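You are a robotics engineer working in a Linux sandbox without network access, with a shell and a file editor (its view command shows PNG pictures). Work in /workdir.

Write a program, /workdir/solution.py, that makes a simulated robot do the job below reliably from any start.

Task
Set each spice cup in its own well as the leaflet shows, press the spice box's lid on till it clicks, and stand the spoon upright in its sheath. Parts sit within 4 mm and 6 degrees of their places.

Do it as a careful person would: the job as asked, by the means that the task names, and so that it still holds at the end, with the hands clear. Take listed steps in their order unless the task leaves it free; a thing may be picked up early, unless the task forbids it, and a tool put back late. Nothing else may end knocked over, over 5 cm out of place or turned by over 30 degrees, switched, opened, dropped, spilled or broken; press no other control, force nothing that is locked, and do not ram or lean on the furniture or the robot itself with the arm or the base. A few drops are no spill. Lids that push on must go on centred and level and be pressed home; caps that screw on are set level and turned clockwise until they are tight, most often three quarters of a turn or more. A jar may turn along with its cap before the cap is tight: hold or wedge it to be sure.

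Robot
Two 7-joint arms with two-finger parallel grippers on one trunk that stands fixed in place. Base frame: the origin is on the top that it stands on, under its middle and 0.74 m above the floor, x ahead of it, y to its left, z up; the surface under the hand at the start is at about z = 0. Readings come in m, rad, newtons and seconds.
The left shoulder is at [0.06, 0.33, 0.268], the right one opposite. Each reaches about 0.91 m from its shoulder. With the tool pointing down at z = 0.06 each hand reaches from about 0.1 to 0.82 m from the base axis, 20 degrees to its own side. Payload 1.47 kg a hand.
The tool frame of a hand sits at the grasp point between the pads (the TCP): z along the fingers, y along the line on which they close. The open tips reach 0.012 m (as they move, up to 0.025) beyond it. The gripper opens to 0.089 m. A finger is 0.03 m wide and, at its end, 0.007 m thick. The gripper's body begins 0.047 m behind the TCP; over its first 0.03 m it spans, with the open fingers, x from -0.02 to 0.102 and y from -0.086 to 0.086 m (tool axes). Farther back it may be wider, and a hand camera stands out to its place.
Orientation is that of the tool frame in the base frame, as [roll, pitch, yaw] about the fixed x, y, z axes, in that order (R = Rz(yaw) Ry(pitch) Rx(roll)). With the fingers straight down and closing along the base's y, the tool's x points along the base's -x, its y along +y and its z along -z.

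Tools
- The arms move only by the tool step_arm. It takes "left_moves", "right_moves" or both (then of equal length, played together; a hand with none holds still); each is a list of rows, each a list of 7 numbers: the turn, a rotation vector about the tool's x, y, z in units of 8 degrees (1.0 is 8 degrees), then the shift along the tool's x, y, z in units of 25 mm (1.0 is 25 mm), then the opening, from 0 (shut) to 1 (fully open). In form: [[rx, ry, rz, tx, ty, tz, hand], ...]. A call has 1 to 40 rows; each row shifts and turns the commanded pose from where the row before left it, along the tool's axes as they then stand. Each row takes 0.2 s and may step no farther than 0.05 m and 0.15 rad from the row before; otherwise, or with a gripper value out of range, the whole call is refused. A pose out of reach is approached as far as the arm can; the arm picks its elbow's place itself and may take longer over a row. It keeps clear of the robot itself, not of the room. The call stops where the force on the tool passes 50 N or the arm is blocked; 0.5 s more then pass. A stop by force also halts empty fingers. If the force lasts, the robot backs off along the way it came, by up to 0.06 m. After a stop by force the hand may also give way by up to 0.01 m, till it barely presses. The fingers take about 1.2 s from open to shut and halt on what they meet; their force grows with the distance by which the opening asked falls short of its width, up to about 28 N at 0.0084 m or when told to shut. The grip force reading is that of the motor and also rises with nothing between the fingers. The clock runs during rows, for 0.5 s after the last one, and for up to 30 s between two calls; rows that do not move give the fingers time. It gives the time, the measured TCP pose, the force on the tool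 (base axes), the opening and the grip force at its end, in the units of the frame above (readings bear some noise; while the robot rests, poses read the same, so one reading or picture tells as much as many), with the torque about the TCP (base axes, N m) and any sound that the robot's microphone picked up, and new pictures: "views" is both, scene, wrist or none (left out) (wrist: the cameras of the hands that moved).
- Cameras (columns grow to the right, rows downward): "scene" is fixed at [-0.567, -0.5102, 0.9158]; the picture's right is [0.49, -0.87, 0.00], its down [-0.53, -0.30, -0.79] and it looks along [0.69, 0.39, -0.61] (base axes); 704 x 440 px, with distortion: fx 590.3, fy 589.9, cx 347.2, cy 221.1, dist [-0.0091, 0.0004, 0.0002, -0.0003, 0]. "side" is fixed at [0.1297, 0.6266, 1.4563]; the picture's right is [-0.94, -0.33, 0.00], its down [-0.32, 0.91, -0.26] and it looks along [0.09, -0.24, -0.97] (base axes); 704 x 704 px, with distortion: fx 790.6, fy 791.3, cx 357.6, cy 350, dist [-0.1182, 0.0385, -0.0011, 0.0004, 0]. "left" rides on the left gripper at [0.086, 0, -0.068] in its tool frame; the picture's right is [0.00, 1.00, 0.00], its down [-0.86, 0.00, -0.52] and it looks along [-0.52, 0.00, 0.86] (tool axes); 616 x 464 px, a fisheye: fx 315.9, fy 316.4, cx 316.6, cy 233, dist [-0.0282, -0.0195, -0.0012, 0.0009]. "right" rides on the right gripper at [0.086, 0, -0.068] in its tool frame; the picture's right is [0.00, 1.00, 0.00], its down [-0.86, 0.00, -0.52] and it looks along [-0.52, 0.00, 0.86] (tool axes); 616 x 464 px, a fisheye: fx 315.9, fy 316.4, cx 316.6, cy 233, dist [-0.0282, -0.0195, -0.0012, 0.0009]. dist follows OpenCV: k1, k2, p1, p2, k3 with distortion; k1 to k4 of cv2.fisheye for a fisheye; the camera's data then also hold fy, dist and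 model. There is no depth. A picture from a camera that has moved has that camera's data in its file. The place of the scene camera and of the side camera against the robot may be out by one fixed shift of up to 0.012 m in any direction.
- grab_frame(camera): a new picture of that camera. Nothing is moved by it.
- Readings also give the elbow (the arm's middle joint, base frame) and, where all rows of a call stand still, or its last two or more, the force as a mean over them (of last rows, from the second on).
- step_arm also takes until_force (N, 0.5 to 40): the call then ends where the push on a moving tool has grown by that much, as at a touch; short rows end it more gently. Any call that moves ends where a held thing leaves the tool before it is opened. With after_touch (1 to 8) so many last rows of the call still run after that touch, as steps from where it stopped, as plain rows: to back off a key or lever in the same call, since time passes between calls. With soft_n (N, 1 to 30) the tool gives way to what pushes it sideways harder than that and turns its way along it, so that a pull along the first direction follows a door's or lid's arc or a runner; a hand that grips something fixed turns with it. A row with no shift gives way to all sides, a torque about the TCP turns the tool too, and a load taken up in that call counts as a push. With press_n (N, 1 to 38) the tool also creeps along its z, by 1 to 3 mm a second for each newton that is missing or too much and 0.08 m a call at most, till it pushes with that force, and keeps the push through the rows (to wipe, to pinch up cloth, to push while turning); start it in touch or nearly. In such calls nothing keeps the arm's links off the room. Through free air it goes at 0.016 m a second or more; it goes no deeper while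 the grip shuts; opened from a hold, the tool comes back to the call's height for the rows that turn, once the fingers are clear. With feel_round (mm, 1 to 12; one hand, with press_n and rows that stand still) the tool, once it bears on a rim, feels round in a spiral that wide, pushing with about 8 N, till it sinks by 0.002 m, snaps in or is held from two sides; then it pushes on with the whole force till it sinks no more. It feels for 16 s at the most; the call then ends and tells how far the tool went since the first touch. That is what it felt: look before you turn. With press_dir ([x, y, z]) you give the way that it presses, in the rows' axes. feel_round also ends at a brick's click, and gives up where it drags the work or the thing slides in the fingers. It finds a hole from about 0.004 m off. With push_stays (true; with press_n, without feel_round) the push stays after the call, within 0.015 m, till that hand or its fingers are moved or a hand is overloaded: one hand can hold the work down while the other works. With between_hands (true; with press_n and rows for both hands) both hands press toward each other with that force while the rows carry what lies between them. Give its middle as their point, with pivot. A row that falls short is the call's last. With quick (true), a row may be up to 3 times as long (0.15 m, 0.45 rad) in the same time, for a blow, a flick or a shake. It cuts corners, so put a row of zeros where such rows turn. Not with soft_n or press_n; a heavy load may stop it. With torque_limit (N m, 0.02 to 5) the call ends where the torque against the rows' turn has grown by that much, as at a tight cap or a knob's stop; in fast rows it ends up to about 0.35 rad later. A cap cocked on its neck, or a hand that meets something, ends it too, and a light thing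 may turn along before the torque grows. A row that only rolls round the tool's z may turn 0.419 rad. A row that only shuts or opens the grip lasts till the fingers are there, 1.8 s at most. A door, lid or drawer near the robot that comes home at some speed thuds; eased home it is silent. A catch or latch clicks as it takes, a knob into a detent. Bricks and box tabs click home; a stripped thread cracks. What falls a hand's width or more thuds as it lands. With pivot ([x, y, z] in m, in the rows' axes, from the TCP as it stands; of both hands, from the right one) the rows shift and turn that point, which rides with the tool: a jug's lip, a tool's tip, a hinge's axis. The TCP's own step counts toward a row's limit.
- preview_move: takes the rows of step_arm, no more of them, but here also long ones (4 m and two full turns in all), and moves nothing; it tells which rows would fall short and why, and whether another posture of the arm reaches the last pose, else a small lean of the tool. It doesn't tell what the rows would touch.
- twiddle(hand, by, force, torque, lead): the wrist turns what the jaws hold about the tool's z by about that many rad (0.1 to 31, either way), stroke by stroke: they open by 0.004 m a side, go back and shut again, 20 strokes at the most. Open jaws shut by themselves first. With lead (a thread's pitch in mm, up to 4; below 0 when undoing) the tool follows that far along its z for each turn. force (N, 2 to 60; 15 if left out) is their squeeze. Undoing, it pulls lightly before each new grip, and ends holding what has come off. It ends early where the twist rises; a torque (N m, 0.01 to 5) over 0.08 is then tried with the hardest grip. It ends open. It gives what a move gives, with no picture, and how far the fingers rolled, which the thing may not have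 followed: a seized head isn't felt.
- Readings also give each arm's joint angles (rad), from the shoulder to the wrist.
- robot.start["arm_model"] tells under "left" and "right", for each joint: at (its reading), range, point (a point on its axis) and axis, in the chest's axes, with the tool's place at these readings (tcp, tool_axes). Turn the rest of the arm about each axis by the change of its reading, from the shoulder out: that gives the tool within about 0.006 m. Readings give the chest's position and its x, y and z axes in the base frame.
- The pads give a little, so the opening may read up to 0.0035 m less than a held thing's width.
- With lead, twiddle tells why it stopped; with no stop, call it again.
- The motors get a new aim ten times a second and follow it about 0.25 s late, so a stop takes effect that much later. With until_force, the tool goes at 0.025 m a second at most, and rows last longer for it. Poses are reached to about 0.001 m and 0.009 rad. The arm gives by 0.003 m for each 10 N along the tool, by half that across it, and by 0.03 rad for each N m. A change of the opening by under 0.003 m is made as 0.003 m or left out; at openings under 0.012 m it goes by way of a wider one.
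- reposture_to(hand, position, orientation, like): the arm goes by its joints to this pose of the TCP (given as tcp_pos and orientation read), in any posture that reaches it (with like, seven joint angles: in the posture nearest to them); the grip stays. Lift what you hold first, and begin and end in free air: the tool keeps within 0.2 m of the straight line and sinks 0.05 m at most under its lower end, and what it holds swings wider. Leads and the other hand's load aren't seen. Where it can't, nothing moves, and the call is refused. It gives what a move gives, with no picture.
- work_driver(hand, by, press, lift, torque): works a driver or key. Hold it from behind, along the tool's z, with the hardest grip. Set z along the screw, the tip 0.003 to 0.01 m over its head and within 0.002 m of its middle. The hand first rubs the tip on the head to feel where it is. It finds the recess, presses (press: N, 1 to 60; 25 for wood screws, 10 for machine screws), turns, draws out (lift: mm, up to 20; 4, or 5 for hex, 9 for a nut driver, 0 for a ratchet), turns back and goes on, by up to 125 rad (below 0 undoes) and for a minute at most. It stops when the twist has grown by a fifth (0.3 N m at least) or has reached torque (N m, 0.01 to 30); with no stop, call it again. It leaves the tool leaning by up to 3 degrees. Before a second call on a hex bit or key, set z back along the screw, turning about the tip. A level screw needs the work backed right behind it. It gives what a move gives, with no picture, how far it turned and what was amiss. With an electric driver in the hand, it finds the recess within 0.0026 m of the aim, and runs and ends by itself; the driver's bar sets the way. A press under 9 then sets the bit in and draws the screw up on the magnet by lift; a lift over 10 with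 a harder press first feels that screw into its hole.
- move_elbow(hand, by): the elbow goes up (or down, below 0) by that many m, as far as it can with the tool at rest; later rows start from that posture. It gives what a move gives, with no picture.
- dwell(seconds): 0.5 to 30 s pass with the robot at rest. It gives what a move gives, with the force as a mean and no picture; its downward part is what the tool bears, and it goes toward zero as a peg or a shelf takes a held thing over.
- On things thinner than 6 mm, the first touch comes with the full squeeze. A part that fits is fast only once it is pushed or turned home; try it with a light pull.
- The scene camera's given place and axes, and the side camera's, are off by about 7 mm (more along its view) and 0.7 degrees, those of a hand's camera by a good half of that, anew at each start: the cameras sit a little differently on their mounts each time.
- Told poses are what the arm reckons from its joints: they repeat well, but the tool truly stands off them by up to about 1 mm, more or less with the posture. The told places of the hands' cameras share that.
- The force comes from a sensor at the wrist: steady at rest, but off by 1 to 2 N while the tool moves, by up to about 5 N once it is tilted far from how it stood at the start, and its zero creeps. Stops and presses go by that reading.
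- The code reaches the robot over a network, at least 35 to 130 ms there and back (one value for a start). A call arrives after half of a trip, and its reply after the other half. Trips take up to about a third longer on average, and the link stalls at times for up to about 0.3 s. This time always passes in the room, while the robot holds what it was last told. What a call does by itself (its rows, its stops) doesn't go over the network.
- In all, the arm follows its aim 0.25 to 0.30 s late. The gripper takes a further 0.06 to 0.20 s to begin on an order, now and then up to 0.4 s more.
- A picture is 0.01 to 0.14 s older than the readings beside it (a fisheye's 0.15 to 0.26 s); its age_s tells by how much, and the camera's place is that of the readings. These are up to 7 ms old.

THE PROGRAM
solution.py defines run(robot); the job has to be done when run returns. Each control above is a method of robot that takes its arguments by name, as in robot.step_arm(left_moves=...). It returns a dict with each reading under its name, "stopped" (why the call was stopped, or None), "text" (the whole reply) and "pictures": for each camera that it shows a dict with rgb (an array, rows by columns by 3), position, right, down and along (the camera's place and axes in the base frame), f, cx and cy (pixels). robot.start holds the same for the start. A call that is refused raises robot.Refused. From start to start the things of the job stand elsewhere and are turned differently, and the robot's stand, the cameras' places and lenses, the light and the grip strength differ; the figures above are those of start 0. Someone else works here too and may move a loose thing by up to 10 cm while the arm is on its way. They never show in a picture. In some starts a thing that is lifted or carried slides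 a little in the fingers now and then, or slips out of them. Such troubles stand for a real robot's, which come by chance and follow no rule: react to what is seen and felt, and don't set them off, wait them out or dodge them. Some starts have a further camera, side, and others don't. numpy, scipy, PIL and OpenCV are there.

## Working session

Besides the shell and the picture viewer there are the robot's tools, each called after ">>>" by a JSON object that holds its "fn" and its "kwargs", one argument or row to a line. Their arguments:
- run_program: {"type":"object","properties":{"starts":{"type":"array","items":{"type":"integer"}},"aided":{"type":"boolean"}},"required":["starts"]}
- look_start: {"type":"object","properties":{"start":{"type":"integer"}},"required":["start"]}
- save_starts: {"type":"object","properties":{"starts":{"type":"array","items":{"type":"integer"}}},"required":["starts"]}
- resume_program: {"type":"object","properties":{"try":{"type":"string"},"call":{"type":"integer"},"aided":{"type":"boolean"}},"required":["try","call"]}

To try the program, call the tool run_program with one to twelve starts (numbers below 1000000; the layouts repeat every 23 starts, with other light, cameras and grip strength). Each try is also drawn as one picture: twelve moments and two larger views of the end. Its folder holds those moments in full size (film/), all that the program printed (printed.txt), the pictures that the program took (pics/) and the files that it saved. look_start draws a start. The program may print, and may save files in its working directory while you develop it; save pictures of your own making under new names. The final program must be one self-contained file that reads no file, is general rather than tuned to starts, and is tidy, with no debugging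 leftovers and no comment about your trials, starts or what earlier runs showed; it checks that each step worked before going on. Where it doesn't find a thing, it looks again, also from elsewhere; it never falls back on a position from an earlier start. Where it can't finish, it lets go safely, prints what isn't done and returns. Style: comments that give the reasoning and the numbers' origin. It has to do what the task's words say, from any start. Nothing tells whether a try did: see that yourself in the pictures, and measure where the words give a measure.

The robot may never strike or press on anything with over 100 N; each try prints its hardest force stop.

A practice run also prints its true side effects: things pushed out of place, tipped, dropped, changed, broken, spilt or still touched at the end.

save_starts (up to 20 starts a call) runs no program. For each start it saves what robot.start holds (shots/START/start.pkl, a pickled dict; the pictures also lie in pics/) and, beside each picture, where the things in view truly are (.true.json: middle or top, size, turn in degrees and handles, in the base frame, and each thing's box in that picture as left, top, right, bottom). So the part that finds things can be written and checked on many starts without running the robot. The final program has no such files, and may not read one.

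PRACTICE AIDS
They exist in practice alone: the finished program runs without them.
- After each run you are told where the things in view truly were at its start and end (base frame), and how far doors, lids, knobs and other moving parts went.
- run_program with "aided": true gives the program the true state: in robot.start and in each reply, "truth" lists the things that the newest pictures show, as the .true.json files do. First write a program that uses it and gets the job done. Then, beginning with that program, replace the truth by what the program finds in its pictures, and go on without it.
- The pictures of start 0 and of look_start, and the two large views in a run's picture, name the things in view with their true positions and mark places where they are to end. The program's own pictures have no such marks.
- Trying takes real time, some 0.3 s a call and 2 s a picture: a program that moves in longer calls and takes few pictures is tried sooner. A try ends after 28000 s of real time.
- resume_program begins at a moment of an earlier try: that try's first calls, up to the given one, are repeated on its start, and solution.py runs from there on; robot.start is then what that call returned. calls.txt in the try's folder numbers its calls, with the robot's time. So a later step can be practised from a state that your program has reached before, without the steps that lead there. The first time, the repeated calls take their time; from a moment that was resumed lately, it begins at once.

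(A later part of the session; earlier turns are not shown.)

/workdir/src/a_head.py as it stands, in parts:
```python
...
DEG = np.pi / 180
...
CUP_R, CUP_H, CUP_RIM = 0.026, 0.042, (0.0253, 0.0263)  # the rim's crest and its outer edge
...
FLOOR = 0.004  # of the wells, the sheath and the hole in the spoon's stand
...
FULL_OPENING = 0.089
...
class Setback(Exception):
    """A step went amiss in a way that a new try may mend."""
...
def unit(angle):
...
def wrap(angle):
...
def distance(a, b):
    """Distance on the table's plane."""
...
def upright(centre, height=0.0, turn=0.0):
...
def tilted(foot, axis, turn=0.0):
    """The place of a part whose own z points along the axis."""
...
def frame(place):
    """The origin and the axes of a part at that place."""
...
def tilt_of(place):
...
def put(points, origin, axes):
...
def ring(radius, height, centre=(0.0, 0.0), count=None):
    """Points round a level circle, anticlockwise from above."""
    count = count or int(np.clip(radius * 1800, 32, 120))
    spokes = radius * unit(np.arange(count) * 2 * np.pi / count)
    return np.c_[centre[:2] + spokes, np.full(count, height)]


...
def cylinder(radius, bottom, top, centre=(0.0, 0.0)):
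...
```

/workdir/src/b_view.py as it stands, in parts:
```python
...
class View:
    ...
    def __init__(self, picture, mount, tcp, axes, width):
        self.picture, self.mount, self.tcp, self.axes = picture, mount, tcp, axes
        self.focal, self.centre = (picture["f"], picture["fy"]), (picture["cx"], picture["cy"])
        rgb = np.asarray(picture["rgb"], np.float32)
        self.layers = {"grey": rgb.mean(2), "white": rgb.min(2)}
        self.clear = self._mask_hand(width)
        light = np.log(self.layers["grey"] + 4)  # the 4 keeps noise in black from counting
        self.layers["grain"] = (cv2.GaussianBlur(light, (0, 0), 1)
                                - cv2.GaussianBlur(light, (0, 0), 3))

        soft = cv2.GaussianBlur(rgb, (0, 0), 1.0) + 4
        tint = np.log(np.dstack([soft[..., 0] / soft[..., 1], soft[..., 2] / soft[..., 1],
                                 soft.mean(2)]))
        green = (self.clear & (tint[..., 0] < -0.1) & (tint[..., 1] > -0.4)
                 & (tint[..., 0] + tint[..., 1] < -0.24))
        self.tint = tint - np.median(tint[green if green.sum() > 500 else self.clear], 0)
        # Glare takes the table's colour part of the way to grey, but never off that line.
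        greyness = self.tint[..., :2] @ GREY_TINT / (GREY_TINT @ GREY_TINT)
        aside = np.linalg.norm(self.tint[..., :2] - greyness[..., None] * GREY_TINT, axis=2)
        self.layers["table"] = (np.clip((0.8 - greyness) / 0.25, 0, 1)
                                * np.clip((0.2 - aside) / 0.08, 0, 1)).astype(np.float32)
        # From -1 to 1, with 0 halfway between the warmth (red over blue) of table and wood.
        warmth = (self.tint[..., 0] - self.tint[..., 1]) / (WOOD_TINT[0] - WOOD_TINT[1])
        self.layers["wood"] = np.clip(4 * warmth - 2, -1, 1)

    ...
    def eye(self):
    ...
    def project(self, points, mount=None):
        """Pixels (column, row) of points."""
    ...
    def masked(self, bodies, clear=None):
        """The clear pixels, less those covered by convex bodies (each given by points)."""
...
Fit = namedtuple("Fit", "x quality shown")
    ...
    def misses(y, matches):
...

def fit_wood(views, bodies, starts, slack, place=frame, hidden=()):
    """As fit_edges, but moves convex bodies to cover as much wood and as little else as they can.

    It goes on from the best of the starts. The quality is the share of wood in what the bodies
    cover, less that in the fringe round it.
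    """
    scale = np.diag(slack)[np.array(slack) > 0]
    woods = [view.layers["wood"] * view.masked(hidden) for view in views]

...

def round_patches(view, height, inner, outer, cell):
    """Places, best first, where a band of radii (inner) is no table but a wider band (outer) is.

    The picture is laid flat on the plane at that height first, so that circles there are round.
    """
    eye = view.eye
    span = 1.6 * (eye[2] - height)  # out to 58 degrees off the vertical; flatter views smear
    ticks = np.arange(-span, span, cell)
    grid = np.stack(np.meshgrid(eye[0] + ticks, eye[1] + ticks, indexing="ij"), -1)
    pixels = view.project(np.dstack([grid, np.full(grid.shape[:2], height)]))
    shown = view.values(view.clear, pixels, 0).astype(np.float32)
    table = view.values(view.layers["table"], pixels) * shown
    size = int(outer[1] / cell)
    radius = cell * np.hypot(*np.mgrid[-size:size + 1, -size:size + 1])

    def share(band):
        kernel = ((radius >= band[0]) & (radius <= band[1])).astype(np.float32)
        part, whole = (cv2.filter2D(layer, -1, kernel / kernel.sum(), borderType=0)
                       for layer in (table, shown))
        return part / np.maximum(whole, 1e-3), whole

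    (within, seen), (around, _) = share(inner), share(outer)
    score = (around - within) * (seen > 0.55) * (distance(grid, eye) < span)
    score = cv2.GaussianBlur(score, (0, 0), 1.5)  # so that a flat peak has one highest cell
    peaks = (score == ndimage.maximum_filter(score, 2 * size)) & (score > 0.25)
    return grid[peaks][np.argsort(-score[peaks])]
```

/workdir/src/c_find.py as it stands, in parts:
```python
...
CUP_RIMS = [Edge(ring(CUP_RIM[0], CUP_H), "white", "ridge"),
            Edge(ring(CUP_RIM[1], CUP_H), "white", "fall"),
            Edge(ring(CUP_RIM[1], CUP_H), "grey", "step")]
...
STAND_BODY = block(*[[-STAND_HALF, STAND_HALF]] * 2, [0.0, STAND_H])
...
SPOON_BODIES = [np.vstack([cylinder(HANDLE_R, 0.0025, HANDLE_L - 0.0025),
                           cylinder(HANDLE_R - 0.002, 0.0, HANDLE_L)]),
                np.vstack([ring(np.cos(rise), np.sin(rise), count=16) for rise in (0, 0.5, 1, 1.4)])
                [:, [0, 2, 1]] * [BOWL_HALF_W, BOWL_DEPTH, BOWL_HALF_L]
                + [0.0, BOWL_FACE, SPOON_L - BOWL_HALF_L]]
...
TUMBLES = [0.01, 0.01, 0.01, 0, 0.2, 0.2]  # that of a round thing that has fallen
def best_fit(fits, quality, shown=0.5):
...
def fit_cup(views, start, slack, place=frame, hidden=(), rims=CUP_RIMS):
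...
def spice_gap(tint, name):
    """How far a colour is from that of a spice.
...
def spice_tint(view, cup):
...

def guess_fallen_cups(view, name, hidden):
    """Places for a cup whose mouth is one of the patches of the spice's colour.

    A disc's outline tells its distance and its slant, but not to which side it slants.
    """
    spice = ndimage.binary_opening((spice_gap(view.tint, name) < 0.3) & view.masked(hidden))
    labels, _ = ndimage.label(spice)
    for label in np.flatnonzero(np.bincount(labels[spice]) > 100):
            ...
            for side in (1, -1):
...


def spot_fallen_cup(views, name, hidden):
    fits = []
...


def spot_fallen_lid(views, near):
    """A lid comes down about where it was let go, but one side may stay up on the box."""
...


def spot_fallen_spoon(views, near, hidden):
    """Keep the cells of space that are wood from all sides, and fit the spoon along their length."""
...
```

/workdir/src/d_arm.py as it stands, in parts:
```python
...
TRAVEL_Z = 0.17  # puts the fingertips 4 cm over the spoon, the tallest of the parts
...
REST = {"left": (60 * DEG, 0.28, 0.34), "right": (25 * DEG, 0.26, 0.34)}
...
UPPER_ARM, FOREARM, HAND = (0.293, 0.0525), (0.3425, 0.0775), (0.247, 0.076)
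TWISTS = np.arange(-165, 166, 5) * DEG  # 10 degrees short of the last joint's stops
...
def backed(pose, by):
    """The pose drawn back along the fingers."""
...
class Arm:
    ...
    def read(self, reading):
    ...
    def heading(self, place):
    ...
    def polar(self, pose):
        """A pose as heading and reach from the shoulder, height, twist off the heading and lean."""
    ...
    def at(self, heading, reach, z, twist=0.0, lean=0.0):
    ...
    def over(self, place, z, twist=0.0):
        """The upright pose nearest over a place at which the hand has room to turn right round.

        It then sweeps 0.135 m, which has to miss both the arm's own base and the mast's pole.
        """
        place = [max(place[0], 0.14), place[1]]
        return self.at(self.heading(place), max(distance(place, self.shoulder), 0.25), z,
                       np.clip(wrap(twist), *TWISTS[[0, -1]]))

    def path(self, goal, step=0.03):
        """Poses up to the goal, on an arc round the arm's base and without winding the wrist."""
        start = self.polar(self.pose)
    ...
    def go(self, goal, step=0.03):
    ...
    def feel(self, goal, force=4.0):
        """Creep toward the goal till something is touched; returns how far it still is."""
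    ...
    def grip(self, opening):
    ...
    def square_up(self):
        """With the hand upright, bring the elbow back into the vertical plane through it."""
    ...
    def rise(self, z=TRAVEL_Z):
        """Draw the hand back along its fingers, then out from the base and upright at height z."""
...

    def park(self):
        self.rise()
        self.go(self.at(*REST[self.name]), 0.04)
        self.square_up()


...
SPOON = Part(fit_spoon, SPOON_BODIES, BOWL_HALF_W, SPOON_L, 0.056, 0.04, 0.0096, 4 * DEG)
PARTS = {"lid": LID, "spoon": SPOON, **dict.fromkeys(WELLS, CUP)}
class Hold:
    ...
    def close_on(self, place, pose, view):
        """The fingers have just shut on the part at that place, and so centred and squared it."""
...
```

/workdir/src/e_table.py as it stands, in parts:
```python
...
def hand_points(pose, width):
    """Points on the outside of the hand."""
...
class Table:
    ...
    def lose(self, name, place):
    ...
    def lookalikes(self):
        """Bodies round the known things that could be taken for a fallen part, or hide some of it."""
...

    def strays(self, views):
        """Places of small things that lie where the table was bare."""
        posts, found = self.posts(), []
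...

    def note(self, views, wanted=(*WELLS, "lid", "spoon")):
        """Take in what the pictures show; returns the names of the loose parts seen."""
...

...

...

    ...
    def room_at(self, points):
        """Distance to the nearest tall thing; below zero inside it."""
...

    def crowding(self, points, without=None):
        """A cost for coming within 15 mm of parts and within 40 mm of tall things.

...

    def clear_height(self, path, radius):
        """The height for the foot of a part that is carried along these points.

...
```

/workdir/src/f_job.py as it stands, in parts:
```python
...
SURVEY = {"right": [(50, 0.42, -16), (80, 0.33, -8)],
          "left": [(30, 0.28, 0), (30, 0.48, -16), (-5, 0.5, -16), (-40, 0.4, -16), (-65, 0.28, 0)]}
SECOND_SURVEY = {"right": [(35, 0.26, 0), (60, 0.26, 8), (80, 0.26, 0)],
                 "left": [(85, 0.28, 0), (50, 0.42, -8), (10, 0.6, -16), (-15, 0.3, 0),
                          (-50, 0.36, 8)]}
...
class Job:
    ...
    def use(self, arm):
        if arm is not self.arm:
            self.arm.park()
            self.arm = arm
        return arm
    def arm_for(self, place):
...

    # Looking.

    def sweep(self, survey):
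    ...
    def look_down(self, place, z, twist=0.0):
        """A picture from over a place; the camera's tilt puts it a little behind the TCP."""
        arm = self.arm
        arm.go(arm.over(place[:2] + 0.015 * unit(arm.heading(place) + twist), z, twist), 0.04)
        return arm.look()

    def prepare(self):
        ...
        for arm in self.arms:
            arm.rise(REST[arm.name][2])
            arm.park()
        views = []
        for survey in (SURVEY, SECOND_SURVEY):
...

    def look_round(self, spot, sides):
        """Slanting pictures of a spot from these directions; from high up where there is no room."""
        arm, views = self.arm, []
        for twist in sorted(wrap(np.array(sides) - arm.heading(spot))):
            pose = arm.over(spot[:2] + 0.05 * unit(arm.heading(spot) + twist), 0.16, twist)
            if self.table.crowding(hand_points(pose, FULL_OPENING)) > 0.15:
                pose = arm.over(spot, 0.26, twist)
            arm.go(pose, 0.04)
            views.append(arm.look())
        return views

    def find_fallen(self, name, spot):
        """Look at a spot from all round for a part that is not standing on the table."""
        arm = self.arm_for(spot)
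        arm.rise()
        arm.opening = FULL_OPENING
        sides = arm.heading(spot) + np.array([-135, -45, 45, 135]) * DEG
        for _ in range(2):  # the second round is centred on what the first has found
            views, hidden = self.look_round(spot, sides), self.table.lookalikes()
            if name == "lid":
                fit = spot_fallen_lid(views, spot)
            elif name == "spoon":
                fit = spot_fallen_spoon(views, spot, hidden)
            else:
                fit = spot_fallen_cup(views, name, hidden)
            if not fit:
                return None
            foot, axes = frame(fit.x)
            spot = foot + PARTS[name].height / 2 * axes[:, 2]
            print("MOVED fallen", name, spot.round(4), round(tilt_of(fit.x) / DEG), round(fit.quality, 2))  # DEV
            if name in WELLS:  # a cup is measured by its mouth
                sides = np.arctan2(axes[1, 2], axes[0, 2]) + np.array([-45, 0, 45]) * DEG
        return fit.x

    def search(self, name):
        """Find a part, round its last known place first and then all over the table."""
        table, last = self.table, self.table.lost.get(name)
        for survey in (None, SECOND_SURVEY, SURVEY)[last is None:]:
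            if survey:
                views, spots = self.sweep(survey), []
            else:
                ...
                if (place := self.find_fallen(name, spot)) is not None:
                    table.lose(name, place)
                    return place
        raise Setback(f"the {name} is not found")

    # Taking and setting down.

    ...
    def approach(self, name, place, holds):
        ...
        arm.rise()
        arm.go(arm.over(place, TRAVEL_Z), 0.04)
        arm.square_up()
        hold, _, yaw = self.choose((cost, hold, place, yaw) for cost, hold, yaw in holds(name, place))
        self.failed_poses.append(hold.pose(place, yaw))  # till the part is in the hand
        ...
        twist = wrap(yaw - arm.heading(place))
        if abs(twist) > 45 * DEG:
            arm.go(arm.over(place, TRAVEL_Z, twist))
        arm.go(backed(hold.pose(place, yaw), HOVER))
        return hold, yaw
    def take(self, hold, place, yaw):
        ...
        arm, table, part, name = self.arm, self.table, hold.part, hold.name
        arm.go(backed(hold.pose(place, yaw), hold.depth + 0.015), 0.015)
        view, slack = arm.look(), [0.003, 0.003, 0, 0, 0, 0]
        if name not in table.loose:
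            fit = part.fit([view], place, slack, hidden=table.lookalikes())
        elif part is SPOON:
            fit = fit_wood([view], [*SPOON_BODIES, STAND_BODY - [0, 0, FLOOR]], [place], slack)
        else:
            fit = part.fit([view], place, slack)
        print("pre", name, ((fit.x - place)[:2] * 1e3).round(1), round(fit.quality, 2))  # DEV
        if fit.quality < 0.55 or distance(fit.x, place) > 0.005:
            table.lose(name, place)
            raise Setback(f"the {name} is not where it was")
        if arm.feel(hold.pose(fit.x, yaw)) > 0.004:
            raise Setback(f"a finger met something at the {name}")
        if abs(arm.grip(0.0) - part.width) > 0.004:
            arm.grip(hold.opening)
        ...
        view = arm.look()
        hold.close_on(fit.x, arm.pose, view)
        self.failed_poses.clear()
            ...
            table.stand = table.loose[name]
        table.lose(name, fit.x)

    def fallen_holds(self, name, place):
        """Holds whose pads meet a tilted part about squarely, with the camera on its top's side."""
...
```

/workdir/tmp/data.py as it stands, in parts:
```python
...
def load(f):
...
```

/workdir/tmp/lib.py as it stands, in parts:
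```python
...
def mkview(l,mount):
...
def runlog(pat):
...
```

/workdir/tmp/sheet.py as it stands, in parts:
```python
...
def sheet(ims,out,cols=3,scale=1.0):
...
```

View /workdir/tmp/a.png

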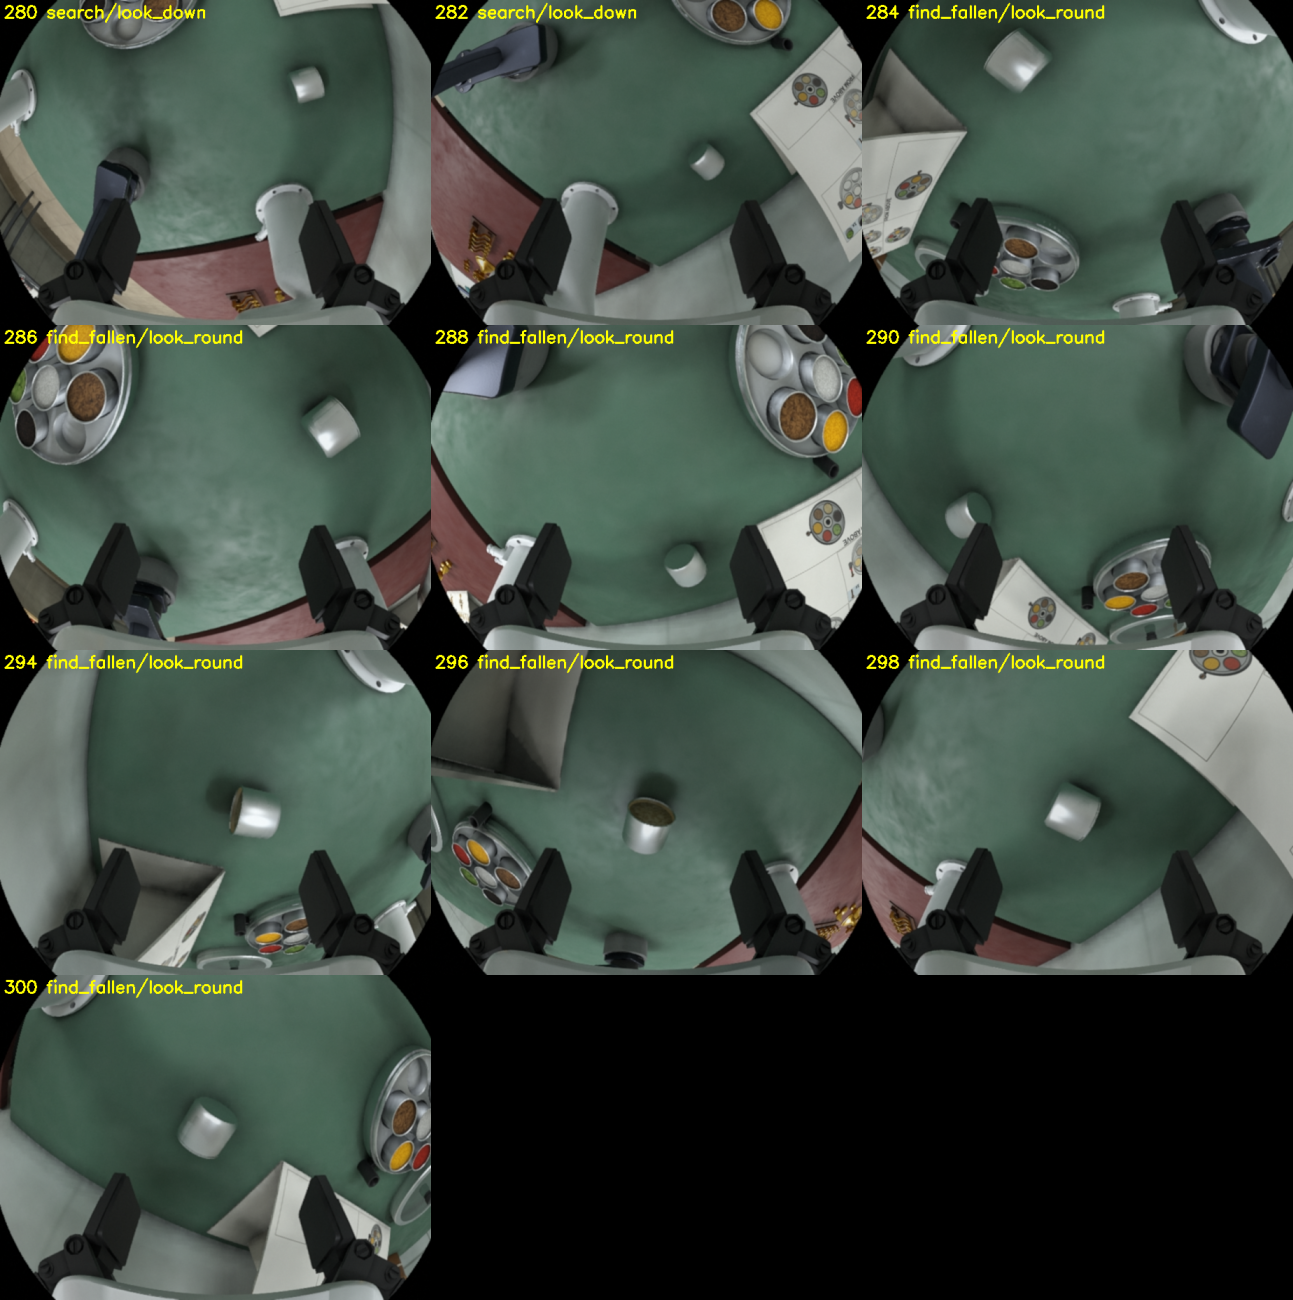

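```bash
cd /workdir/tmp && cat data.py sheet.py && cat > t2.py <<'E'
from lib import *
_,M=runlog('016_start18')
L={l['call']:l for l in load('/workdir/runs/018_start18/log.pkl')}
ims=[]
def crop(v,c,name):
    u=v.project(np.array(c)).astype(int); r=60
    a=np.pad(v.picture['rgb'][:,:,::-1],((r,r),(r,r),(0,0)))[u[1]:u[1]+2*r,u[0]:u[0]+2*r]
    b=np.pad((v.layers['table']*255).astype(np.uint8),r)[u[1]:u[1]+2*r,u[0]:u[0]+2*r]
    return cv2.resize(np.vstack([a,np.dstack([b]*3)]),None,fx=2,fy=2,interpolation=cv2.INTER_CUBIC)
for c in (284,294,296,298,300):
    v=mkview(L[c],M['right']); t=[t for t in L[c]['truth'] or [] if t['name'].startswith('cori')]
    ims.append(crop(v,(0.289,-0.207,0.026),''))
for run,calls in (('016_start21',(189,191,193)),('013_start4',(133,135))):
    L,M=runlog(run)
    for c in calls:
        t=[t for t in L[calls[0]]['truth'] if t['name'].startswith('must')][0]
        ims.append(crop(mkview(L[c],M[L[c]['cam']]),t['centre'],''))
    print(t)
sheet(ims,'/workdir/tmp/a.png',5,1.0)
E
python t2.py
```

```text
import pickle,glob,numpy as np,cv2
def load(f):
    L=pickle.load(open(f,'rb'))
    for l in L:
        if np.ndim(l['pic']['rgb'])<3: l['pic']['rgb']=cv2.imdecode(l['pic']['rgb'],1)
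    return L
def logs(pat='007_*'):
    for f in sorted(glob.glob(f'/workdir/runs/{pat}/log.pkl')):
        yield f.split('/')[-2],load(f)
def truth(L):
    T={}
    for l in L:
        for t in l['truth'] or []: T[t['name']]=t
    return T
def boxtrue(T):
    B=T['spice box']; y=np.radians(B['yaw']); return np.r_[np.array(B['centre'][:2])-0.0148*np.array([np.cos(y),np.sin(y)]),0,y,0,0]
import sys, cv2, numpy as np, glob
def sheet(ims,out,cols=3,scale=1.0):
    if scale!=1: ims=[cv2.resize(i,None,fx=scale,fy=scale,interpolation=cv2.INTER_AREA if scale<1 else cv2.INTER_CUBIC) for i in ims]
    h=max(i.shape[0] for i in ims); w=max(i.shape[1] for i in ims)
    ims=[cv2.copyMakeBorder(i,0,h-i.shape[0],0,w-i.shape[1],0) for i in ims]
    while len(ims)%cols: ims.append(ims[0]*0)
    cv2.imwrite(out,np.vstack([np.hstack(ims[i:i+cols]) for i in range(0,len(ims),cols)]))
if __name__=='__main__':
    fs=sys.argv[4:]
    ims=[]
    for f in fs:
        im=cv2.imread(f); cv2.putText(im,f.split('/')[-1][:-4],(5,20),0,0.6,(0,255,255),2); ims.append(im)
    sheet(ims,sys.argv[1],int(sys.argv[2]),float(sys.argv[3]))
{'name': 'mustard seed cup', 'centre': [0.327, 0.386, 0.026], 'size': [0.052, 0.051, 0.042], 'yaw': -11.0, 'tilt': 88, 'foot_top_z': [-0.011, 0.062]}
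{'name': 'mustard seed cup', 'centre': [0.297, 0.245, 0.03], 'size': [0.052, 0.051, 0.042], 'yaw': -105.0, 'tilt': 53, 'foot_top_z': [-0.003, 0.064]}
```

View /workdir/tmp/a.png

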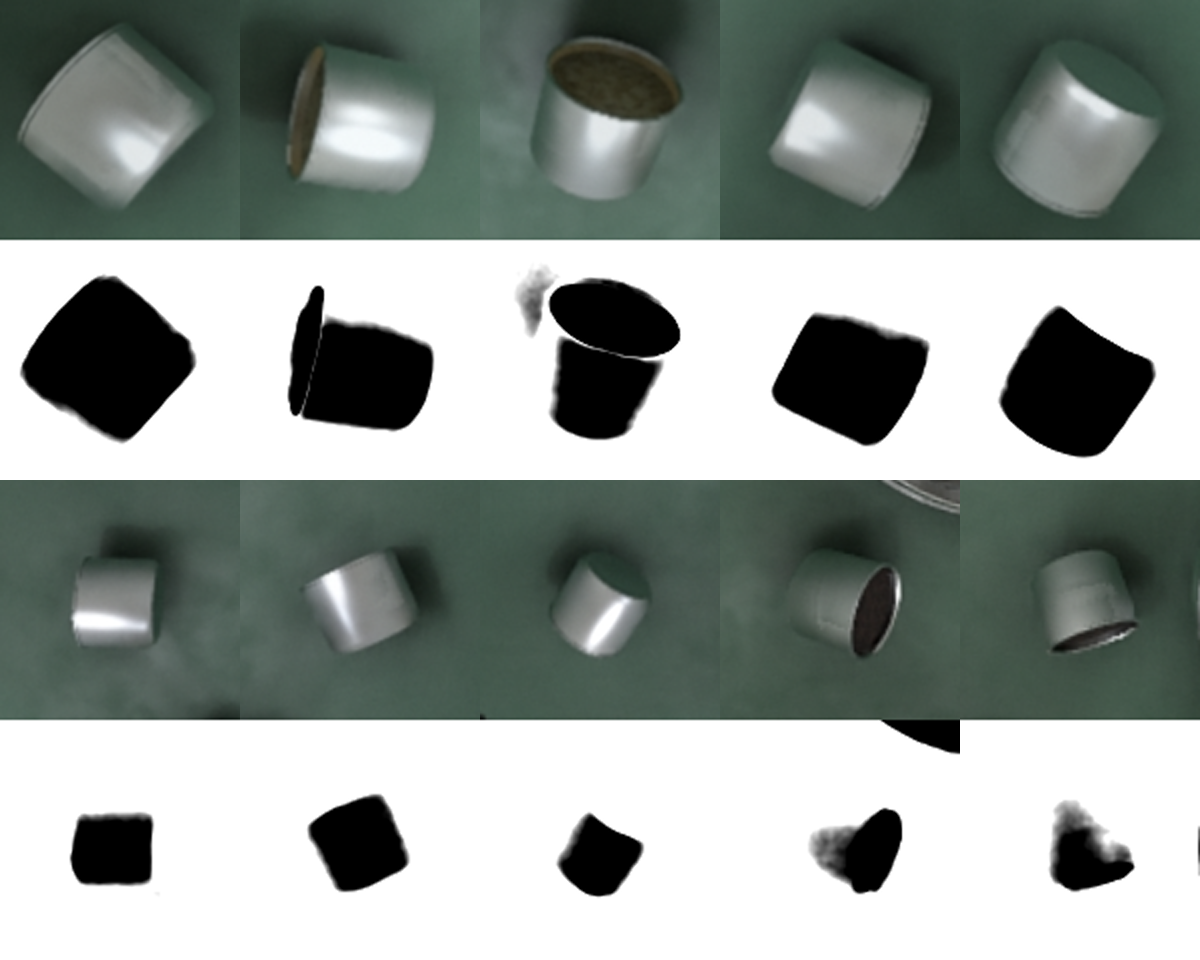

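```bash
cd /workdir && grep -B1 "held thing left" runs/*/out.txt | cut -c1-150 | sed 's/F=.*//' ; ls runs | wc -l; ls runs | cut -d_ -f1 | sort | uniq -c | tr '\n' ' '; cat tmp/judge.py
```

```text
runs/011_start24/out.txt-[138] hold mustard seed [ 1.00e-01 -0.00e+00  2.18e+01  0.00e+00  0.00e+00  1.76e+02] [ -1.7   0.   23.7   0.    6.4 159.3] 0
runs/011_start24/out.txt:[139]    seat_cup/set_aside/carry/go l t=230.8 p=[0.1466, 0.1563, 0.1043] w=0.03 
runs/011_start24/out.txt:[139] Setback: the left arm was stopped: stopped in row 3 (left hand): the held thing left the tool; the commanded pose is no
--
runs/011_start24/out.txt-[231] hold cardamom [ 0.5  0.  23.5  0.   0.   2. ] [-1.9  0.  25.4  0.  -6.8 -3.4] 0.89
runs/011_start24/out.txt:[232]    seat_cup/carry/go l t=347.4 p=[0.4202, 0.3738, 0.1059] w=0.0262 
runs/011_start24/out.txt:[232] Setback: the left arm was stopped: stopped in row 3 (left hand): the held thing left the tool; the commanded pose is no
--
runs/013_start4/out.txt-[122]    seat_cup/set_aside/carry/go l t=218.6 p=[0.3111, 0.2802, 0.1037] w=0.0507 
runs/013_start4/out.txt:[123]    seat_cup/set_aside/look l t=219.1 p=[0.3112, 0.2799, 0.1042] w=0.0386 
--
runs/016_start18/out.txt-[127]    seat_cup/take/look r t=251.4 p=[0.1116, -0.0399, 0.0463] w=0.0517 
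runs/016_start18/out.txt:[128]    seat_cup/bring_to_box/carry/lift/go r t=254.0 p=[0.1115, -0.0406, 0.1582] w=0.0311 
--
runs/016_start19/out.txt-[279]    put_lid_on/take/look l t=461.8 p=[0.5975, 0.3003, 0.0601] w=0.0276 
runs/016_start19/out.txt:[280]    put_lid_on/bring_to_box/carry/lift/go l t=463.4 p=[0.5985, 0.3006, 0.1184] w=0.0 
--
runs/016_start21/out.txt-[114]    seat_cup/bring_to_box/carry/lift/go r t=208.7 p=[0.2301, -0.1401, 0.1052] w=0.0515 
runs/016_start21/out.txt:[115]    seat_cup/bring_to_box/carry/go r t=211.0 p=[0.3027, 0.0085, 0.1058] w=0.0257 
--
runs/016_start21/out.txt-[179]    seat_cup/bring_to_box/carry/lift/go l t=314.2 p=[0.3094, 0.2997, 0.1051] w=0.0521 
runs/016_start21/out.txt:[180]    seat_cup/bring_to_box/carry/go l t=314.8 p=[0.3131, 0.2975, 0.1055] w=0.0337 
--
runs/016_start26/out.txt-[163]    seat_cup/take/look r t=298.8 p=[0.297, -0.0127, 0.0464] w=0.0508 
runs/016_start26/out.txt:[164]    seat_cup/bring_to_box/carry/lift/go r t=300.2 p=[0.2967, -0.0128, 0.1033] w=0.0248 
--
runs/018_start18/out.txt-[276]    seat_cup/put_home/carry/lift/go r t=494.0 p=[0.1895, -0.1317, 0.1057] w=0.0517 
runs/018_start18/out.txt:[277]    seat_cup/put_home/carry/go r t=494.6 p=[0.195, -0.1192, 0.1055] w=0.0248 
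51
      1 003       1 004       1 005       1 006       8 007       1 008       1 009       2 010       3 011       4 012       4 013       4 014       6 015      12 016       1 017       1 018 import sys,re
from data import *
np.set_printoptions(precision=1,suppress=True,linewidth=200)
W={"salt":None,"chilli":1,"turmeric":0,"mustard seed":3,"cardamom":2,"cumin":5,"coriander":4}
u=lambda a:np.array([np.cos(a),np.sin(a)])
for pat in sys.argv[1:]:
  for f in sorted(glob.glob(f'/workdir/runs/{pat}*/log.pkl')):
    L=pickle.load(open(f,'rb')); T=truth(L)
    if not T: continue
    b=boxtrue(T); d=lambda t,p:np.linalg.norm(np.array(t['centre'][:2])-p)*1e3
    cups=[(d(T[n+' cup'],b[:2]+(0 if w is None else .064*u(b[3]+w*np.pi/3))),T[n+' cup']['tilt'],T[n+' cup']['foot_top_z'][0]) for n,w in W.items()]
    l=T['spice box lid']; s=T['spice spoon']
    print(f.split('/')[-2],'cups',np.max(cups,0)*[1,1,1e3],'lid',round(d(l,b[:2]),1),l['tilt'],l['foot_top_z'][0],'spoon',round(d(s,b[:2]+.121*u(b[3])),1),s['tilt'],s['foot_top_z'][0],round((s['yaw']-np.degrees(b[3])+180)%360-180))
```

```bash
cd /workdir && python - <<'E'
import re
p='src/b_view.py'; s=open(p).read()
s=s.replace('''        # From -1 to 1, with 0 halfway between the warmth (red over blue) of table and wood.
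''','''        self.layers["thing"] = 1 - 2 * self.layers["table"]
        # From -1 to 1, with 0 halfway between the warmth (red over blue) of table and wood.
''')
a=s.index('def fit_wood('); b=s.index('def round_patches')
s=s[:a]+'''def fit_cover(views, bodies, starts, slack, place=frame, hidden=(), layer="wood"):
    """As fit_edges, but moves convex bodies to cover where the layer is above zero and little else.

    It goes on from the best of the starts. The quality is the share of such pixels in what the
    bodies cover, less their share in the fringe round it.
    """
    scale = np.diag(slack)[np.array(slack) > 0]
    scores = [view.layers[layer] * view.masked(hidden) for view in views]

    def covers(x):
        placed = place(x)
        for view, score in zip(views, scores):
            cover = np.zeros(score.shape, np.uint8)
            for body in bodies:
                corners = (16 * view.project(put(body, *placed))).astype(np.int32)
                cv2.fillConvexPoly(cover, cv2.convexHull(corners), 1, shift=4)
            yield score, cover

    def gain(x):
        return sum(cv2.mean(score, cover)[0] * cv2.countNonZero(cover)
                   for score, cover in covers(x))

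    start, y = max(starts, key=gain), np.zeros(len(scale))
    for size in (1.0, 0.25):
        simplex = np.vstack([y, y + size * np.eye(len(y))])
        # Going as far as the slack costs as much as ten pixels.
        y = minimize(lambda y: 10 * y @ y - gain(start + y @ scale), y, method="Nelder-Mead",
                     options={"initial_simplex": simplex, "xatol": 0.01, "fatol": 1}).x
    inside, outside = [], []
    for score, cover in covers(start + y @ scale):
        inside.extend(score[cover > 0])
        outside.extend(score[cv2.dilate(cover, np.ones((9, 9))) > cv2.dilate(cover, None)])
    shares = [np.sum(np.greater(each, 0)) / max(np.count_nonzero(each), 1)
              for each in (inside, outside)]
    return Fit(start + y @ scale, shares[0] - shares[1],
               np.count_nonzero(inside) / max(len(inside), 1))


'''+s[b:]
open(p,'w').write(s)
E
sed -i 's/fit_wood/fit_cover/g' src/*.py
cd tmp && cat > t3.py <<'E'
from lib import *
import time
_,M=runlog('016_start18')
L={l['call']:l for l in load('/workdir/runs/018_start18/log.pkl')}
cases=[([mkview(L[c],M['right']) for c in cs],(0.289,-0.207,0.026)) for cs in ((294,296,298,300),(284,286,288,290),(280,282))]
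L,M=runlog('016_start21')
cases.append(([mkview(L[c],M[L[c]['cam']]) for c in (189,191,193)],(0.327,0.386,0.026)))
def lying(views,near,half):
    strip=np.array([[x,*(CUP_R*unit((90+a)*DEG)+[0,CUP_R])] for x in (-CUP_H/2,CUP_H/2) for a in np.linspace(-half,half,7)])
    mouth=ring(CUP_R,CUP_H/2)[:,[2,0,1]]+[0,0,CUP_R]
    fits=[fit_cover(views,[strip,mouth],[upright(near,turn=t*DEG)],[.01,.01,0,.4,0,0],layer='thing') for t in range(0,360,60)]
    return fits
for V,c in cases:
    for half in (45,60):
        t0=time.time(); F=lying(V,np.array(c)+[.005,-.004,0],half)
        print(half,[(((f.x[:2]-c[:2])*1e3).round(1).tolist(),round(f.x[3]/DEG)%360,round(float(f.quality),2)) for f in F],round(time.time()-t0,1))
    f=max(F,key=lambda f:f.quality); ax=np.r_[unit(f.x[3]),0]; place=tilted(np.r_[f.x[:2],CUP_R]-CUP_H/2*ax,ax)
    S=[v for v in V if (v.eye-place[:3]-CUP_H*ax)@ax/np.linalg.norm(v.eye-place[:3]-CUP_H*ax)>np.cos(75*DEG)]
    if S:
      for rim in CUP_RIMS:
        g=fit_cup(S,place,[.003,.003,.001,0,.1,.1],rims=[rim]); a=frame(g.x)[1][:,2]; print('   ',len(S),((g.x[:3]+a*CUP_H/2-c)*1e3).round(1),round(np.arctan2(a[1],a[0])/DEG),round(tilt_of(g.x)/DEG),round(g.quality,2))
E
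python t3.py
```

```text
45 [([0.6, 0.4], 318, 0.76), ([0.3, -0.1], 319, 0.76), ([4.9, -3.8], 135, 0.55), ([5.0, -3.4], 135, 0.56), ([7.4, 1.4], 222, 0.49), ([0.4, -0.1], 319, 0.76)] 0.8
60 [([0.8, -0.2], 320, 0.84), ([1.6, -3.4], 52, 0.6), ([4.2, -2.9], 141, 0.67), ([4.6, -3.2], 139, 0.67), ([4.9, -0.4], 230, 0.61), ([1.1, 0.2], 319, 0.84)] 0.9
    1 [ 0.9 -0.1  1.5] -41 88 0.69
    1 [ 1.3 -0.4  2. ] -41 85 0.51
    1 [ 0.6 -0.  -1. ] -41 89 0.94
45 [([0.1, 0.3], 320, 0.77), ([-0.8, -2.5], 28, 0.51), ([1.4, -1.4], 144, 0.54), ([6.1, 1.2], 227, 0.61), ([6.0, 1.8], 228, 0.6), ([-0.1, 0.1], 320, 0.77)] 0.7
60 [([0.5, 0.3], 319, 0.86), ([1.1, -3.2], 45, 0.71), ([1.3, -0.5], 140, 0.7), ([4.6, 1.4], 230, 0.72), ([4.3, 0.6], 230, 0.72), ([0.7, 0.2], 320, 0.86)] 0.8
45 [([2.2, 1.3], 30, 0.66), ([2.4, 1.2], 31, 0.66), ([4.9, 1.9], 234, 0.8), ([5.4, 1.9], 241, 0.81), ([5.3, 2.3], 241, 0.82), ([-0.2, 0.7], 316, 0.86)] 0.4
60 [([3.0, -1.6], 33, 0.77), ([3.5, -1.9], 38, 0.78), ([5.3, 0.8], 230, 0.86), ([5.0, 0.5], 231, 0.86), ([5.3, 0.1], 233, 0.87), ([1.6, 0.6], 320, 0.87)] 0.4
45 [([-0.3, 0.1], 3, 0.64), ([0.8, 0.1], 78, 0.89), ([3.0, 0.8], 158, 0.76), ([3.5, 0.7], 161, 0.75), ([0.6, 0.2], 252, 0.75), ([-0.9, -0.4], 1, 0.64)] 0.6
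60 [([0.4, 1.9], 0, 0.71), ([-1.3, 0.7], 75, 0.8), ([1.4, 2.1], 167, 0.78), ([1.2, 1.9], 170, 0.77), ([-0.6, 0.7], 245, 0.72), ([0.5, 2.0], 0, 0.71)] 0.6
```

```bash
cd /workdir && python - <<'E'
def sub(p,a,b,n=1):
    s=open(p).read(); assert s.count(a)>=1,(p,a); open(p,'w').write(s.replace(a,b) if n==0 else s.replace(a,b,n))
def between(p,a,b,new):
    s=open(p).read(); i=s.index(a); j=s.index(b,i); open(p,'w').write(s[:i]+new+s[j:])
C='src/c_find.py'; D='src/d_arm.py'; T='src/e_table.py'; J='src/f_job.py'
between(C,'def guess_fallen_cups','    """Places','def guess_fallen_cups(view, name, hidden):\n')
between(C,'def spot_fallen_cup','def spot_fallen_lid','''def spot_fallen_cup(views, name, near, hidden):
    """Find a cup at any tilt by its mouth. Its share shown is summed over the views that face it."""
    fits = []
    for place in (each for view in views for each in guess_fallen_cups(view, name, hidden)):
        foot, axes = frame(place)
        sights = np.array([view.eye for view in views]) - foot - CUP_H * axes[:, 2]
        facing = sights @ axes[:, 2] / np.linalg.norm(sights, axis=1) > np.cos(75 * DEG)
        seeing = [view for view, faces in zip(views, facing) if faces]
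        if distance(place, near) < 0.12 and seeing:
            fit = fit_cup(seeing, place, TUMBLES, hidden=hidden)
            tints = [tint for view in seeing if (tint := spice_tint(view, fit.x)) is not None]
            lowest = put(cylinder(CUP_R, 0, CUP_H), *frame(fit.x))[:, 2].min()
            if tints and spice_gap(np.median(tints, 0), name) < 0.4 and -0.01 < lowest < 0.06:
                fits.append(fit._replace(shown=fit.shown * len(seeing)))
    print("fallen cup", [(round(f.quality, 2), round(f.shown, 2), round(tilt_of(f.x) / DEG)) for f in fits])  # DEV
    return best_fit(fits, 0.6)


def spot_lying_cup(views, near, hidden):
    """Find a cup on its side, whose mouth is in shade and so has lost the spice's colour.

    Its steel mirrors the table, and stands out only along the top, where it mirrors the ceiling.
    """
    arc = CUP_R * unit(np.linspace(40, 140, 7) * DEG) + [0, CUP_R]
    bodies = [np.array([[end * CUP_H / 2, *point] for end in (1, -1) for point in arc]),
              ring(CUP_R, CUP_H / 2, (0, CUP_R))[:, [2, 0, 1]]]
    fits = [fit_cover(views, bodies, [upright(near, turn=turn)], [0.01, 0.01, 0, 0.4, 0, 0],
                      hidden=hidden, layer="thing") for turn in np.arange(0, 360, 60) * DEG]
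    print("lying cup", [(round(f.quality, 2), round(f.shown, 2), round(f.x[3] / DEG)) for f in fits])  # DEV
    if not (fit := best_fit(fits, 0.65)):
        return None
    axis = np.append(unit(fit.x[3]), 0)
    return fit._replace(x=tilted(np.append(fit.x[:2], CUP_R) - CUP_H / 2 * axis, axis))


''')
sub(D,'''        It then sweeps 0.135 m, which has to miss both the arm's own base and the mast's pole.
        """
        place = [max(place[0], 0.14), place[1]]
        return self.at(self.heading(place), max(distance(place, self.shoulder), 0.25), z,
                       np.clip(wrap(twist), *TWISTS[[0, -1]]))
''','''        It then sweeps 0.135 m, which has to miss both the arm's own base and the mast's pole.
        """
        place = [max(place[0], 0.14), place[1]]
        span = 0.97 * (np.hypot(*UPPER_ARM) + np.hypot(*FOREARM))  # the elbow stays a little bent
        farthest = HAND[1] + np.sqrt(span ** 2 - (z + HAND[0] - self.shoulder[2]) ** 2)
        return self.at(self.heading(place), np.clip(distance(place, self.shoulder), 0.25, farthest),
                       z, np.clip(wrap(twist), *TWISTS[[0, -1]]))
''')
sub(D,'''    def park(self):
        self.rise()
''','''    def park(self):
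        self.rise(REST[self.name][2])
''')
sub(J,'''            arm.rise(REST[arm.name][2])
            arm.park()
''','''            arm.park()
''')
between(T,'    def strays','    def note','''    def bodies(self):
        """The mast and the known parts, 4 mm oversize."""
        return [cylinder(radius + 0.004, 0, top + 0.004, centre)
                for *centre, radius, top in self.posts()]

    def strays(self, views):
        """Places of unknown things as big as a cup or the spoon, where the table was bare."""
        found = []
        for view in views:
            things = ndimage.binary_opening((view.layers["thing"] > 0) & view.masked(self.bodies()))
            labels, _ = ndimage.label(things)
            for label in np.flatnonzero(np.bincount(labels[things], minlength=1) > 100):
                rays = view.rays(np.argwhere(labels == label)[:, ::-1])
                # What shows of such a thing is about a cup's radius up.
                patch = view.eye + rays * (CUP_R - view.eye[2]) / np.minimum(rays[:, 2:], -0.01)
                spot = patch.mean(0)
                if (0.015 < distance(patch, spot).max() < 0.07 and self.room_at(patch).min() > 0
                        and all(distance(spot, other) > 0.04 for other in found)):
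                    found.append(spot)
        print("strays", np.round(found, 3).tolist())  # DEV
        return found

''')
between(T,'    def crowding','    def clear_height','''    def tall_room(self, points):
        """The room that these points have from tall things; the leaflet's top is 0.27 m up."""
        low = points[points[:, 2] < 0.27]
        return 1.0 if self.room is None else self.room_at(low).min(initial=1.0)

    def crowding(self, points, without=None):
        """A cost for coming within 15 mm of parts and within 40 mm of tall things.

        Meeting a part costs more than several near misses. Tall things count little, as they lean
        away.
        """
        posts = self.posts(without)
        gaps = np.maximum(distance(points[:, None], posts) - posts[:, 2],
                          points[:, None, 2] - posts[:, 3]).min(0)
        return (np.sum(np.maximum(0, 1 - gaps / 0.015) ** 2) + 3 * np.sum(gaps < 0)
                + 0.15 * max(0, 1 - self.tall_room(points) / 0.04) ** 2)

''')
sub(J,'''    # Looking.
''','''    def travel(self, goal):
        """Go to a pose; from above, by way of the rest pose, if something tall is in between."""
        arm = self.arm
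        rooms = [self.table.tall_room(hand_points(pose, arm.opening))
                 for pose in (arm.pose, *arm.path(goal))]
        if min(rooms) < min(0.01, rooms[0] - 0.01, rooms[-1] - 0.01):
            print("detour", np.round([rooms[0], min(rooms), rooms[-1]], 3))  # DEV
            twist = arm.polar(goal)[3]
            arm.park()
            arm.go(arm.at(*REST[arm.name], twist), 0.04)
            arm.go(arm.over(goal, REST[arm.name][2], twist), 0.04)
        arm.go(goal, 0.04)

    # Looking.
''')
sub(J,'''        arm.go(arm.over(place[:2] + 0.015 * unit(arm.heading(place) + twist), z, twist), 0.04)
''','''        self.travel(arm.over(place[:2] + 0.015 * unit(arm.heading(place) + twist), z, twist))
''')
between(J,'    def look_round','    # Taking and','''    def look_round(self, spot, sides):
        """Slanting pictures of a spot, from those of these directions where the hand has room."""
        arm, views = self.arm, []
        for twist in sorted(wrap(np.array(sides) * DEG - arm.heading(spot))):
            for out in (0.06, 0.11, 0.0):
                pose = arm.over(spot[:2] + out * unit(arm.heading(spot) + twist), 0.15, twist)
                if self.table.crowding(hand_points(pose, FULL_OPENING)) < 0.15:
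                    self.travel(pose)
                    views.append(arm.look())
                    break
        return views

    def spot_fallen(self, name, views, near):
        table = self.table
        if name == "lid":
            return spot_fallen_lid(views, near)
        if name == "spoon":
            return spot_fallen_spoon(views, near, table.lookalikes())
        return (spot_lying_cup(views, near, table.bodies())
                or spot_fallen_cup(views, name, near, table.lookalikes()))

    def find_fallen(self, name, spot):
        """Look at a spot from all round for a part that is not standing on the table."""
        arm = self.arm_for(spot)
        arm.rise()
        arm.opening = FULL_OPENING
        sides = arm.heading(spot) / DEG + np.array([-135, -45, 45, 135])
        for _ in range(2):  # the second round is centred on what the first has found
            views = self.look_round(spot, sides)
            fit = self.spot_fallen(name, views, spot) if len(views) > 1 else None
            # The leaflet's printed cups look like real ones, but are not over bare table.
            if not fit or self.table.room_at(fit.x[None])[0] < 0:
                return None
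            foot, axes = frame(fit.x)
            spot = foot + PARTS[name].height / 2 * axes[:, 2]
            print("MOVED fallen", name, spot.round(4), round(tilt_of(fit.x) / DEG), round(fit.quality, 2))  # DEV
            sides = np.arctan2(axes[1, 2], axes[0, 2]) / DEG + np.array([-80, -25, 25, 80])
        return fit.x

    def search(self, name):
        """Find a part, round its last known place first and then all over the table."""
        table, last = self.table, self.table.lost.get(name)

        def look_near():
            self.arm_for(last).rise(0.33)
            self.arm.opening = FULL_OPENING
            return [self.look_down(last, 0.33, twist * DEG) for twist in (-45, 45)]

        looks = [partial(self.sweep, SECOND_SURVEY), partial(self.sweep, SURVEY)]
        for look in looks if last is None else [look_near, *looks]:
            views = look()
            if name in table.note(views, [name]):
                return table.loose[name]
            spots = table.strays(views)
            if look is look_near:  # what lies in or on a known thing is no stray
                spots = [*sorted(spots, key=partial(distance, last))[:2], last]
            for spot in spots[:3]:
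                if (place := self.find_fallen(name, spot)) is not None:
                    table.lose(name, place)
                    return place
        raise Setback(f"the {name} is not found")

''')
sub(J,'''        arm.go(arm.over(place, TRAVEL_Z), 0.04)
        arm.square_up()
''','''        self.travel(min((arm.over(place, TRAVEL_Z, twist * DEG) for twist in (0, 80, -80, 160)),
                        key=lambda pose: max(0.1, self.table.crowding(hand_points(pose, 0.07)))))
        arm.square_up()
''')
sub(J,'''        if abs(twist) > 45 * DEG:
            arm.go(arm.over(place, TRAVEL_Z, twist))
''','''        if abs(twist - arm.polar(arm.pose)[3]) > 45 * DEG:
            self.travel(arm.over(place, TRAVEL_Z, twist))
''')
between(J,'        arm.go(backed(hold.pose(place, yaw), hold.depth + 0.015)','        if abs(arm.grip(0.0)','''        arm.go(backed(hold.pose(place, yaw), hold.depth + 0.015), 0.015)
        if name in table.loose:  # a fallen part has only just been measured, and from several sides
            view, slack = arm.look(), [0.003, 0.003, 0, 0, 0, 0]
            if part is SPOON:
                fit = fit_cover([view], [*SPOON_BODIES, STAND_BODY - [0, 0, FLOOR]], [place], slack)
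            else:
                fit = part.fit([view], place, slack)
            print("pre", name, ((fit.x - place)[:2] * 1e3).round(1), round(fit.quality, 2))  # DEV
            if fit.quality < 0.55 or distance(fit.x, place) > 0.005:
                table.lose(name, place)
                raise Setback(f"the {name} is not where it was")
            place = fit.x
        if arm.feel(hold.pose(place, yaw)) > 0.004:
            raise Setback(f"a finger met something at the {name}")
''')
sub(J,'hold.close_on(fit.x, arm.pose, view)','hold.close_on(place, arm.pose, view)')
sub(J,'''        table.lose(name, fit.x)

    def fallen_holds''','''        table.lose(name, place)

    def fallen_holds''')
sub('src/a_head.py','np.c_[centre[:2] + spokes','np.c_[spokes + centre[:2]')
E
./build.sh dev 018_start18 277
```

```text
[159, 199, 222, 262, 277, 378, 379, 380, 381]
1746 solution.py
```

>>> {"fn": "resume_program", "kwargs": {
  "try": "018_start18",
  "call": 277,
  "aided": true
}}

```text
start 18: the program ran to its end; ended at 1413 s after 433 calls; force stops 0; side effects: none; picture: runs/019_start18/film.png
truly, at the start (base frame, m): spice box middle [0.334, 0.082, 0.02], turned -46.0 degrees; salt cup middle [0.523, 0.573, 0.021], turned -62.0 degrees; turmeric cup middle [0.104, -0.036, 0.021], turned -9.0 degrees; chilli cup middle [0.078, 0.079, 0.021], turned 128.0 degrees; cardamom cup middle [0.322, 0.34, 0.021], turned -113.0 degrees; mustard seed cup middle [0.025, -0.131, 0.021], turned 120.0 degrees; coriander cup middle [0.194, -0.125, 0.021], turned -11.0 degrees; cumin cup middle [0.206, 0.211, 0.021], turned -56.0 degrees; spice spoon middle [0.602, 0.396, 0.055], turned -162.0 degrees; spice box lid middle [0.527, 0.229, 0.027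], turned -140.0 degrees; leaflet middle [0.581, -0.042, 0.133], turned -134.0 degrees; spoon stand middle [0.602, 0.396, 0.014], turned -162.0 degrees
truly, at the end (base frame, m): spice box middle [0.334, 0.082, 0.02], turned -46.0 degrees; salt cup middle [0.324, 0.092, 0.025], turned -132.0 degrees; turmeric cup middle [0.368, 0.047, 0.025], turned 128.0 degrees; chilli cup middle [0.384, 0.108, 0.025], turned 99.0 degrees; cardamom cup middle [0.341, 0.155, 0.025], turned 138.0 degrees; mustard seed cup middle [0.279, 0.139, 0.025], turned -20.0 degrees; coriander cup middle [0.262, 0.077, 0.025], turned -56.0 degrees; cumin cup middle [0.305, 0.032, 0.025], turned -137.0 degrees; spice spoon middle [0.602, 0.396, 0.055], turned -162.0 degrees; spice box lid middle [0.527, 0.229, 0.027], turned -140.0 degrees; lid middle [0.976, 0.325, 0.126], turned -115.0 degrees; spoon stand middle [0.602, 0.396, 0.014], turned -162.0 degrees; stoneware jar middle [0.976, 0.325, 0.061], turned -115.0 degrees; leaflet middle [0.581, -0.042, 0.133], turned -134.0 degrees
cpu 55 [709] Not done: setting the coriander in its well; pressing  6 setbacks
```

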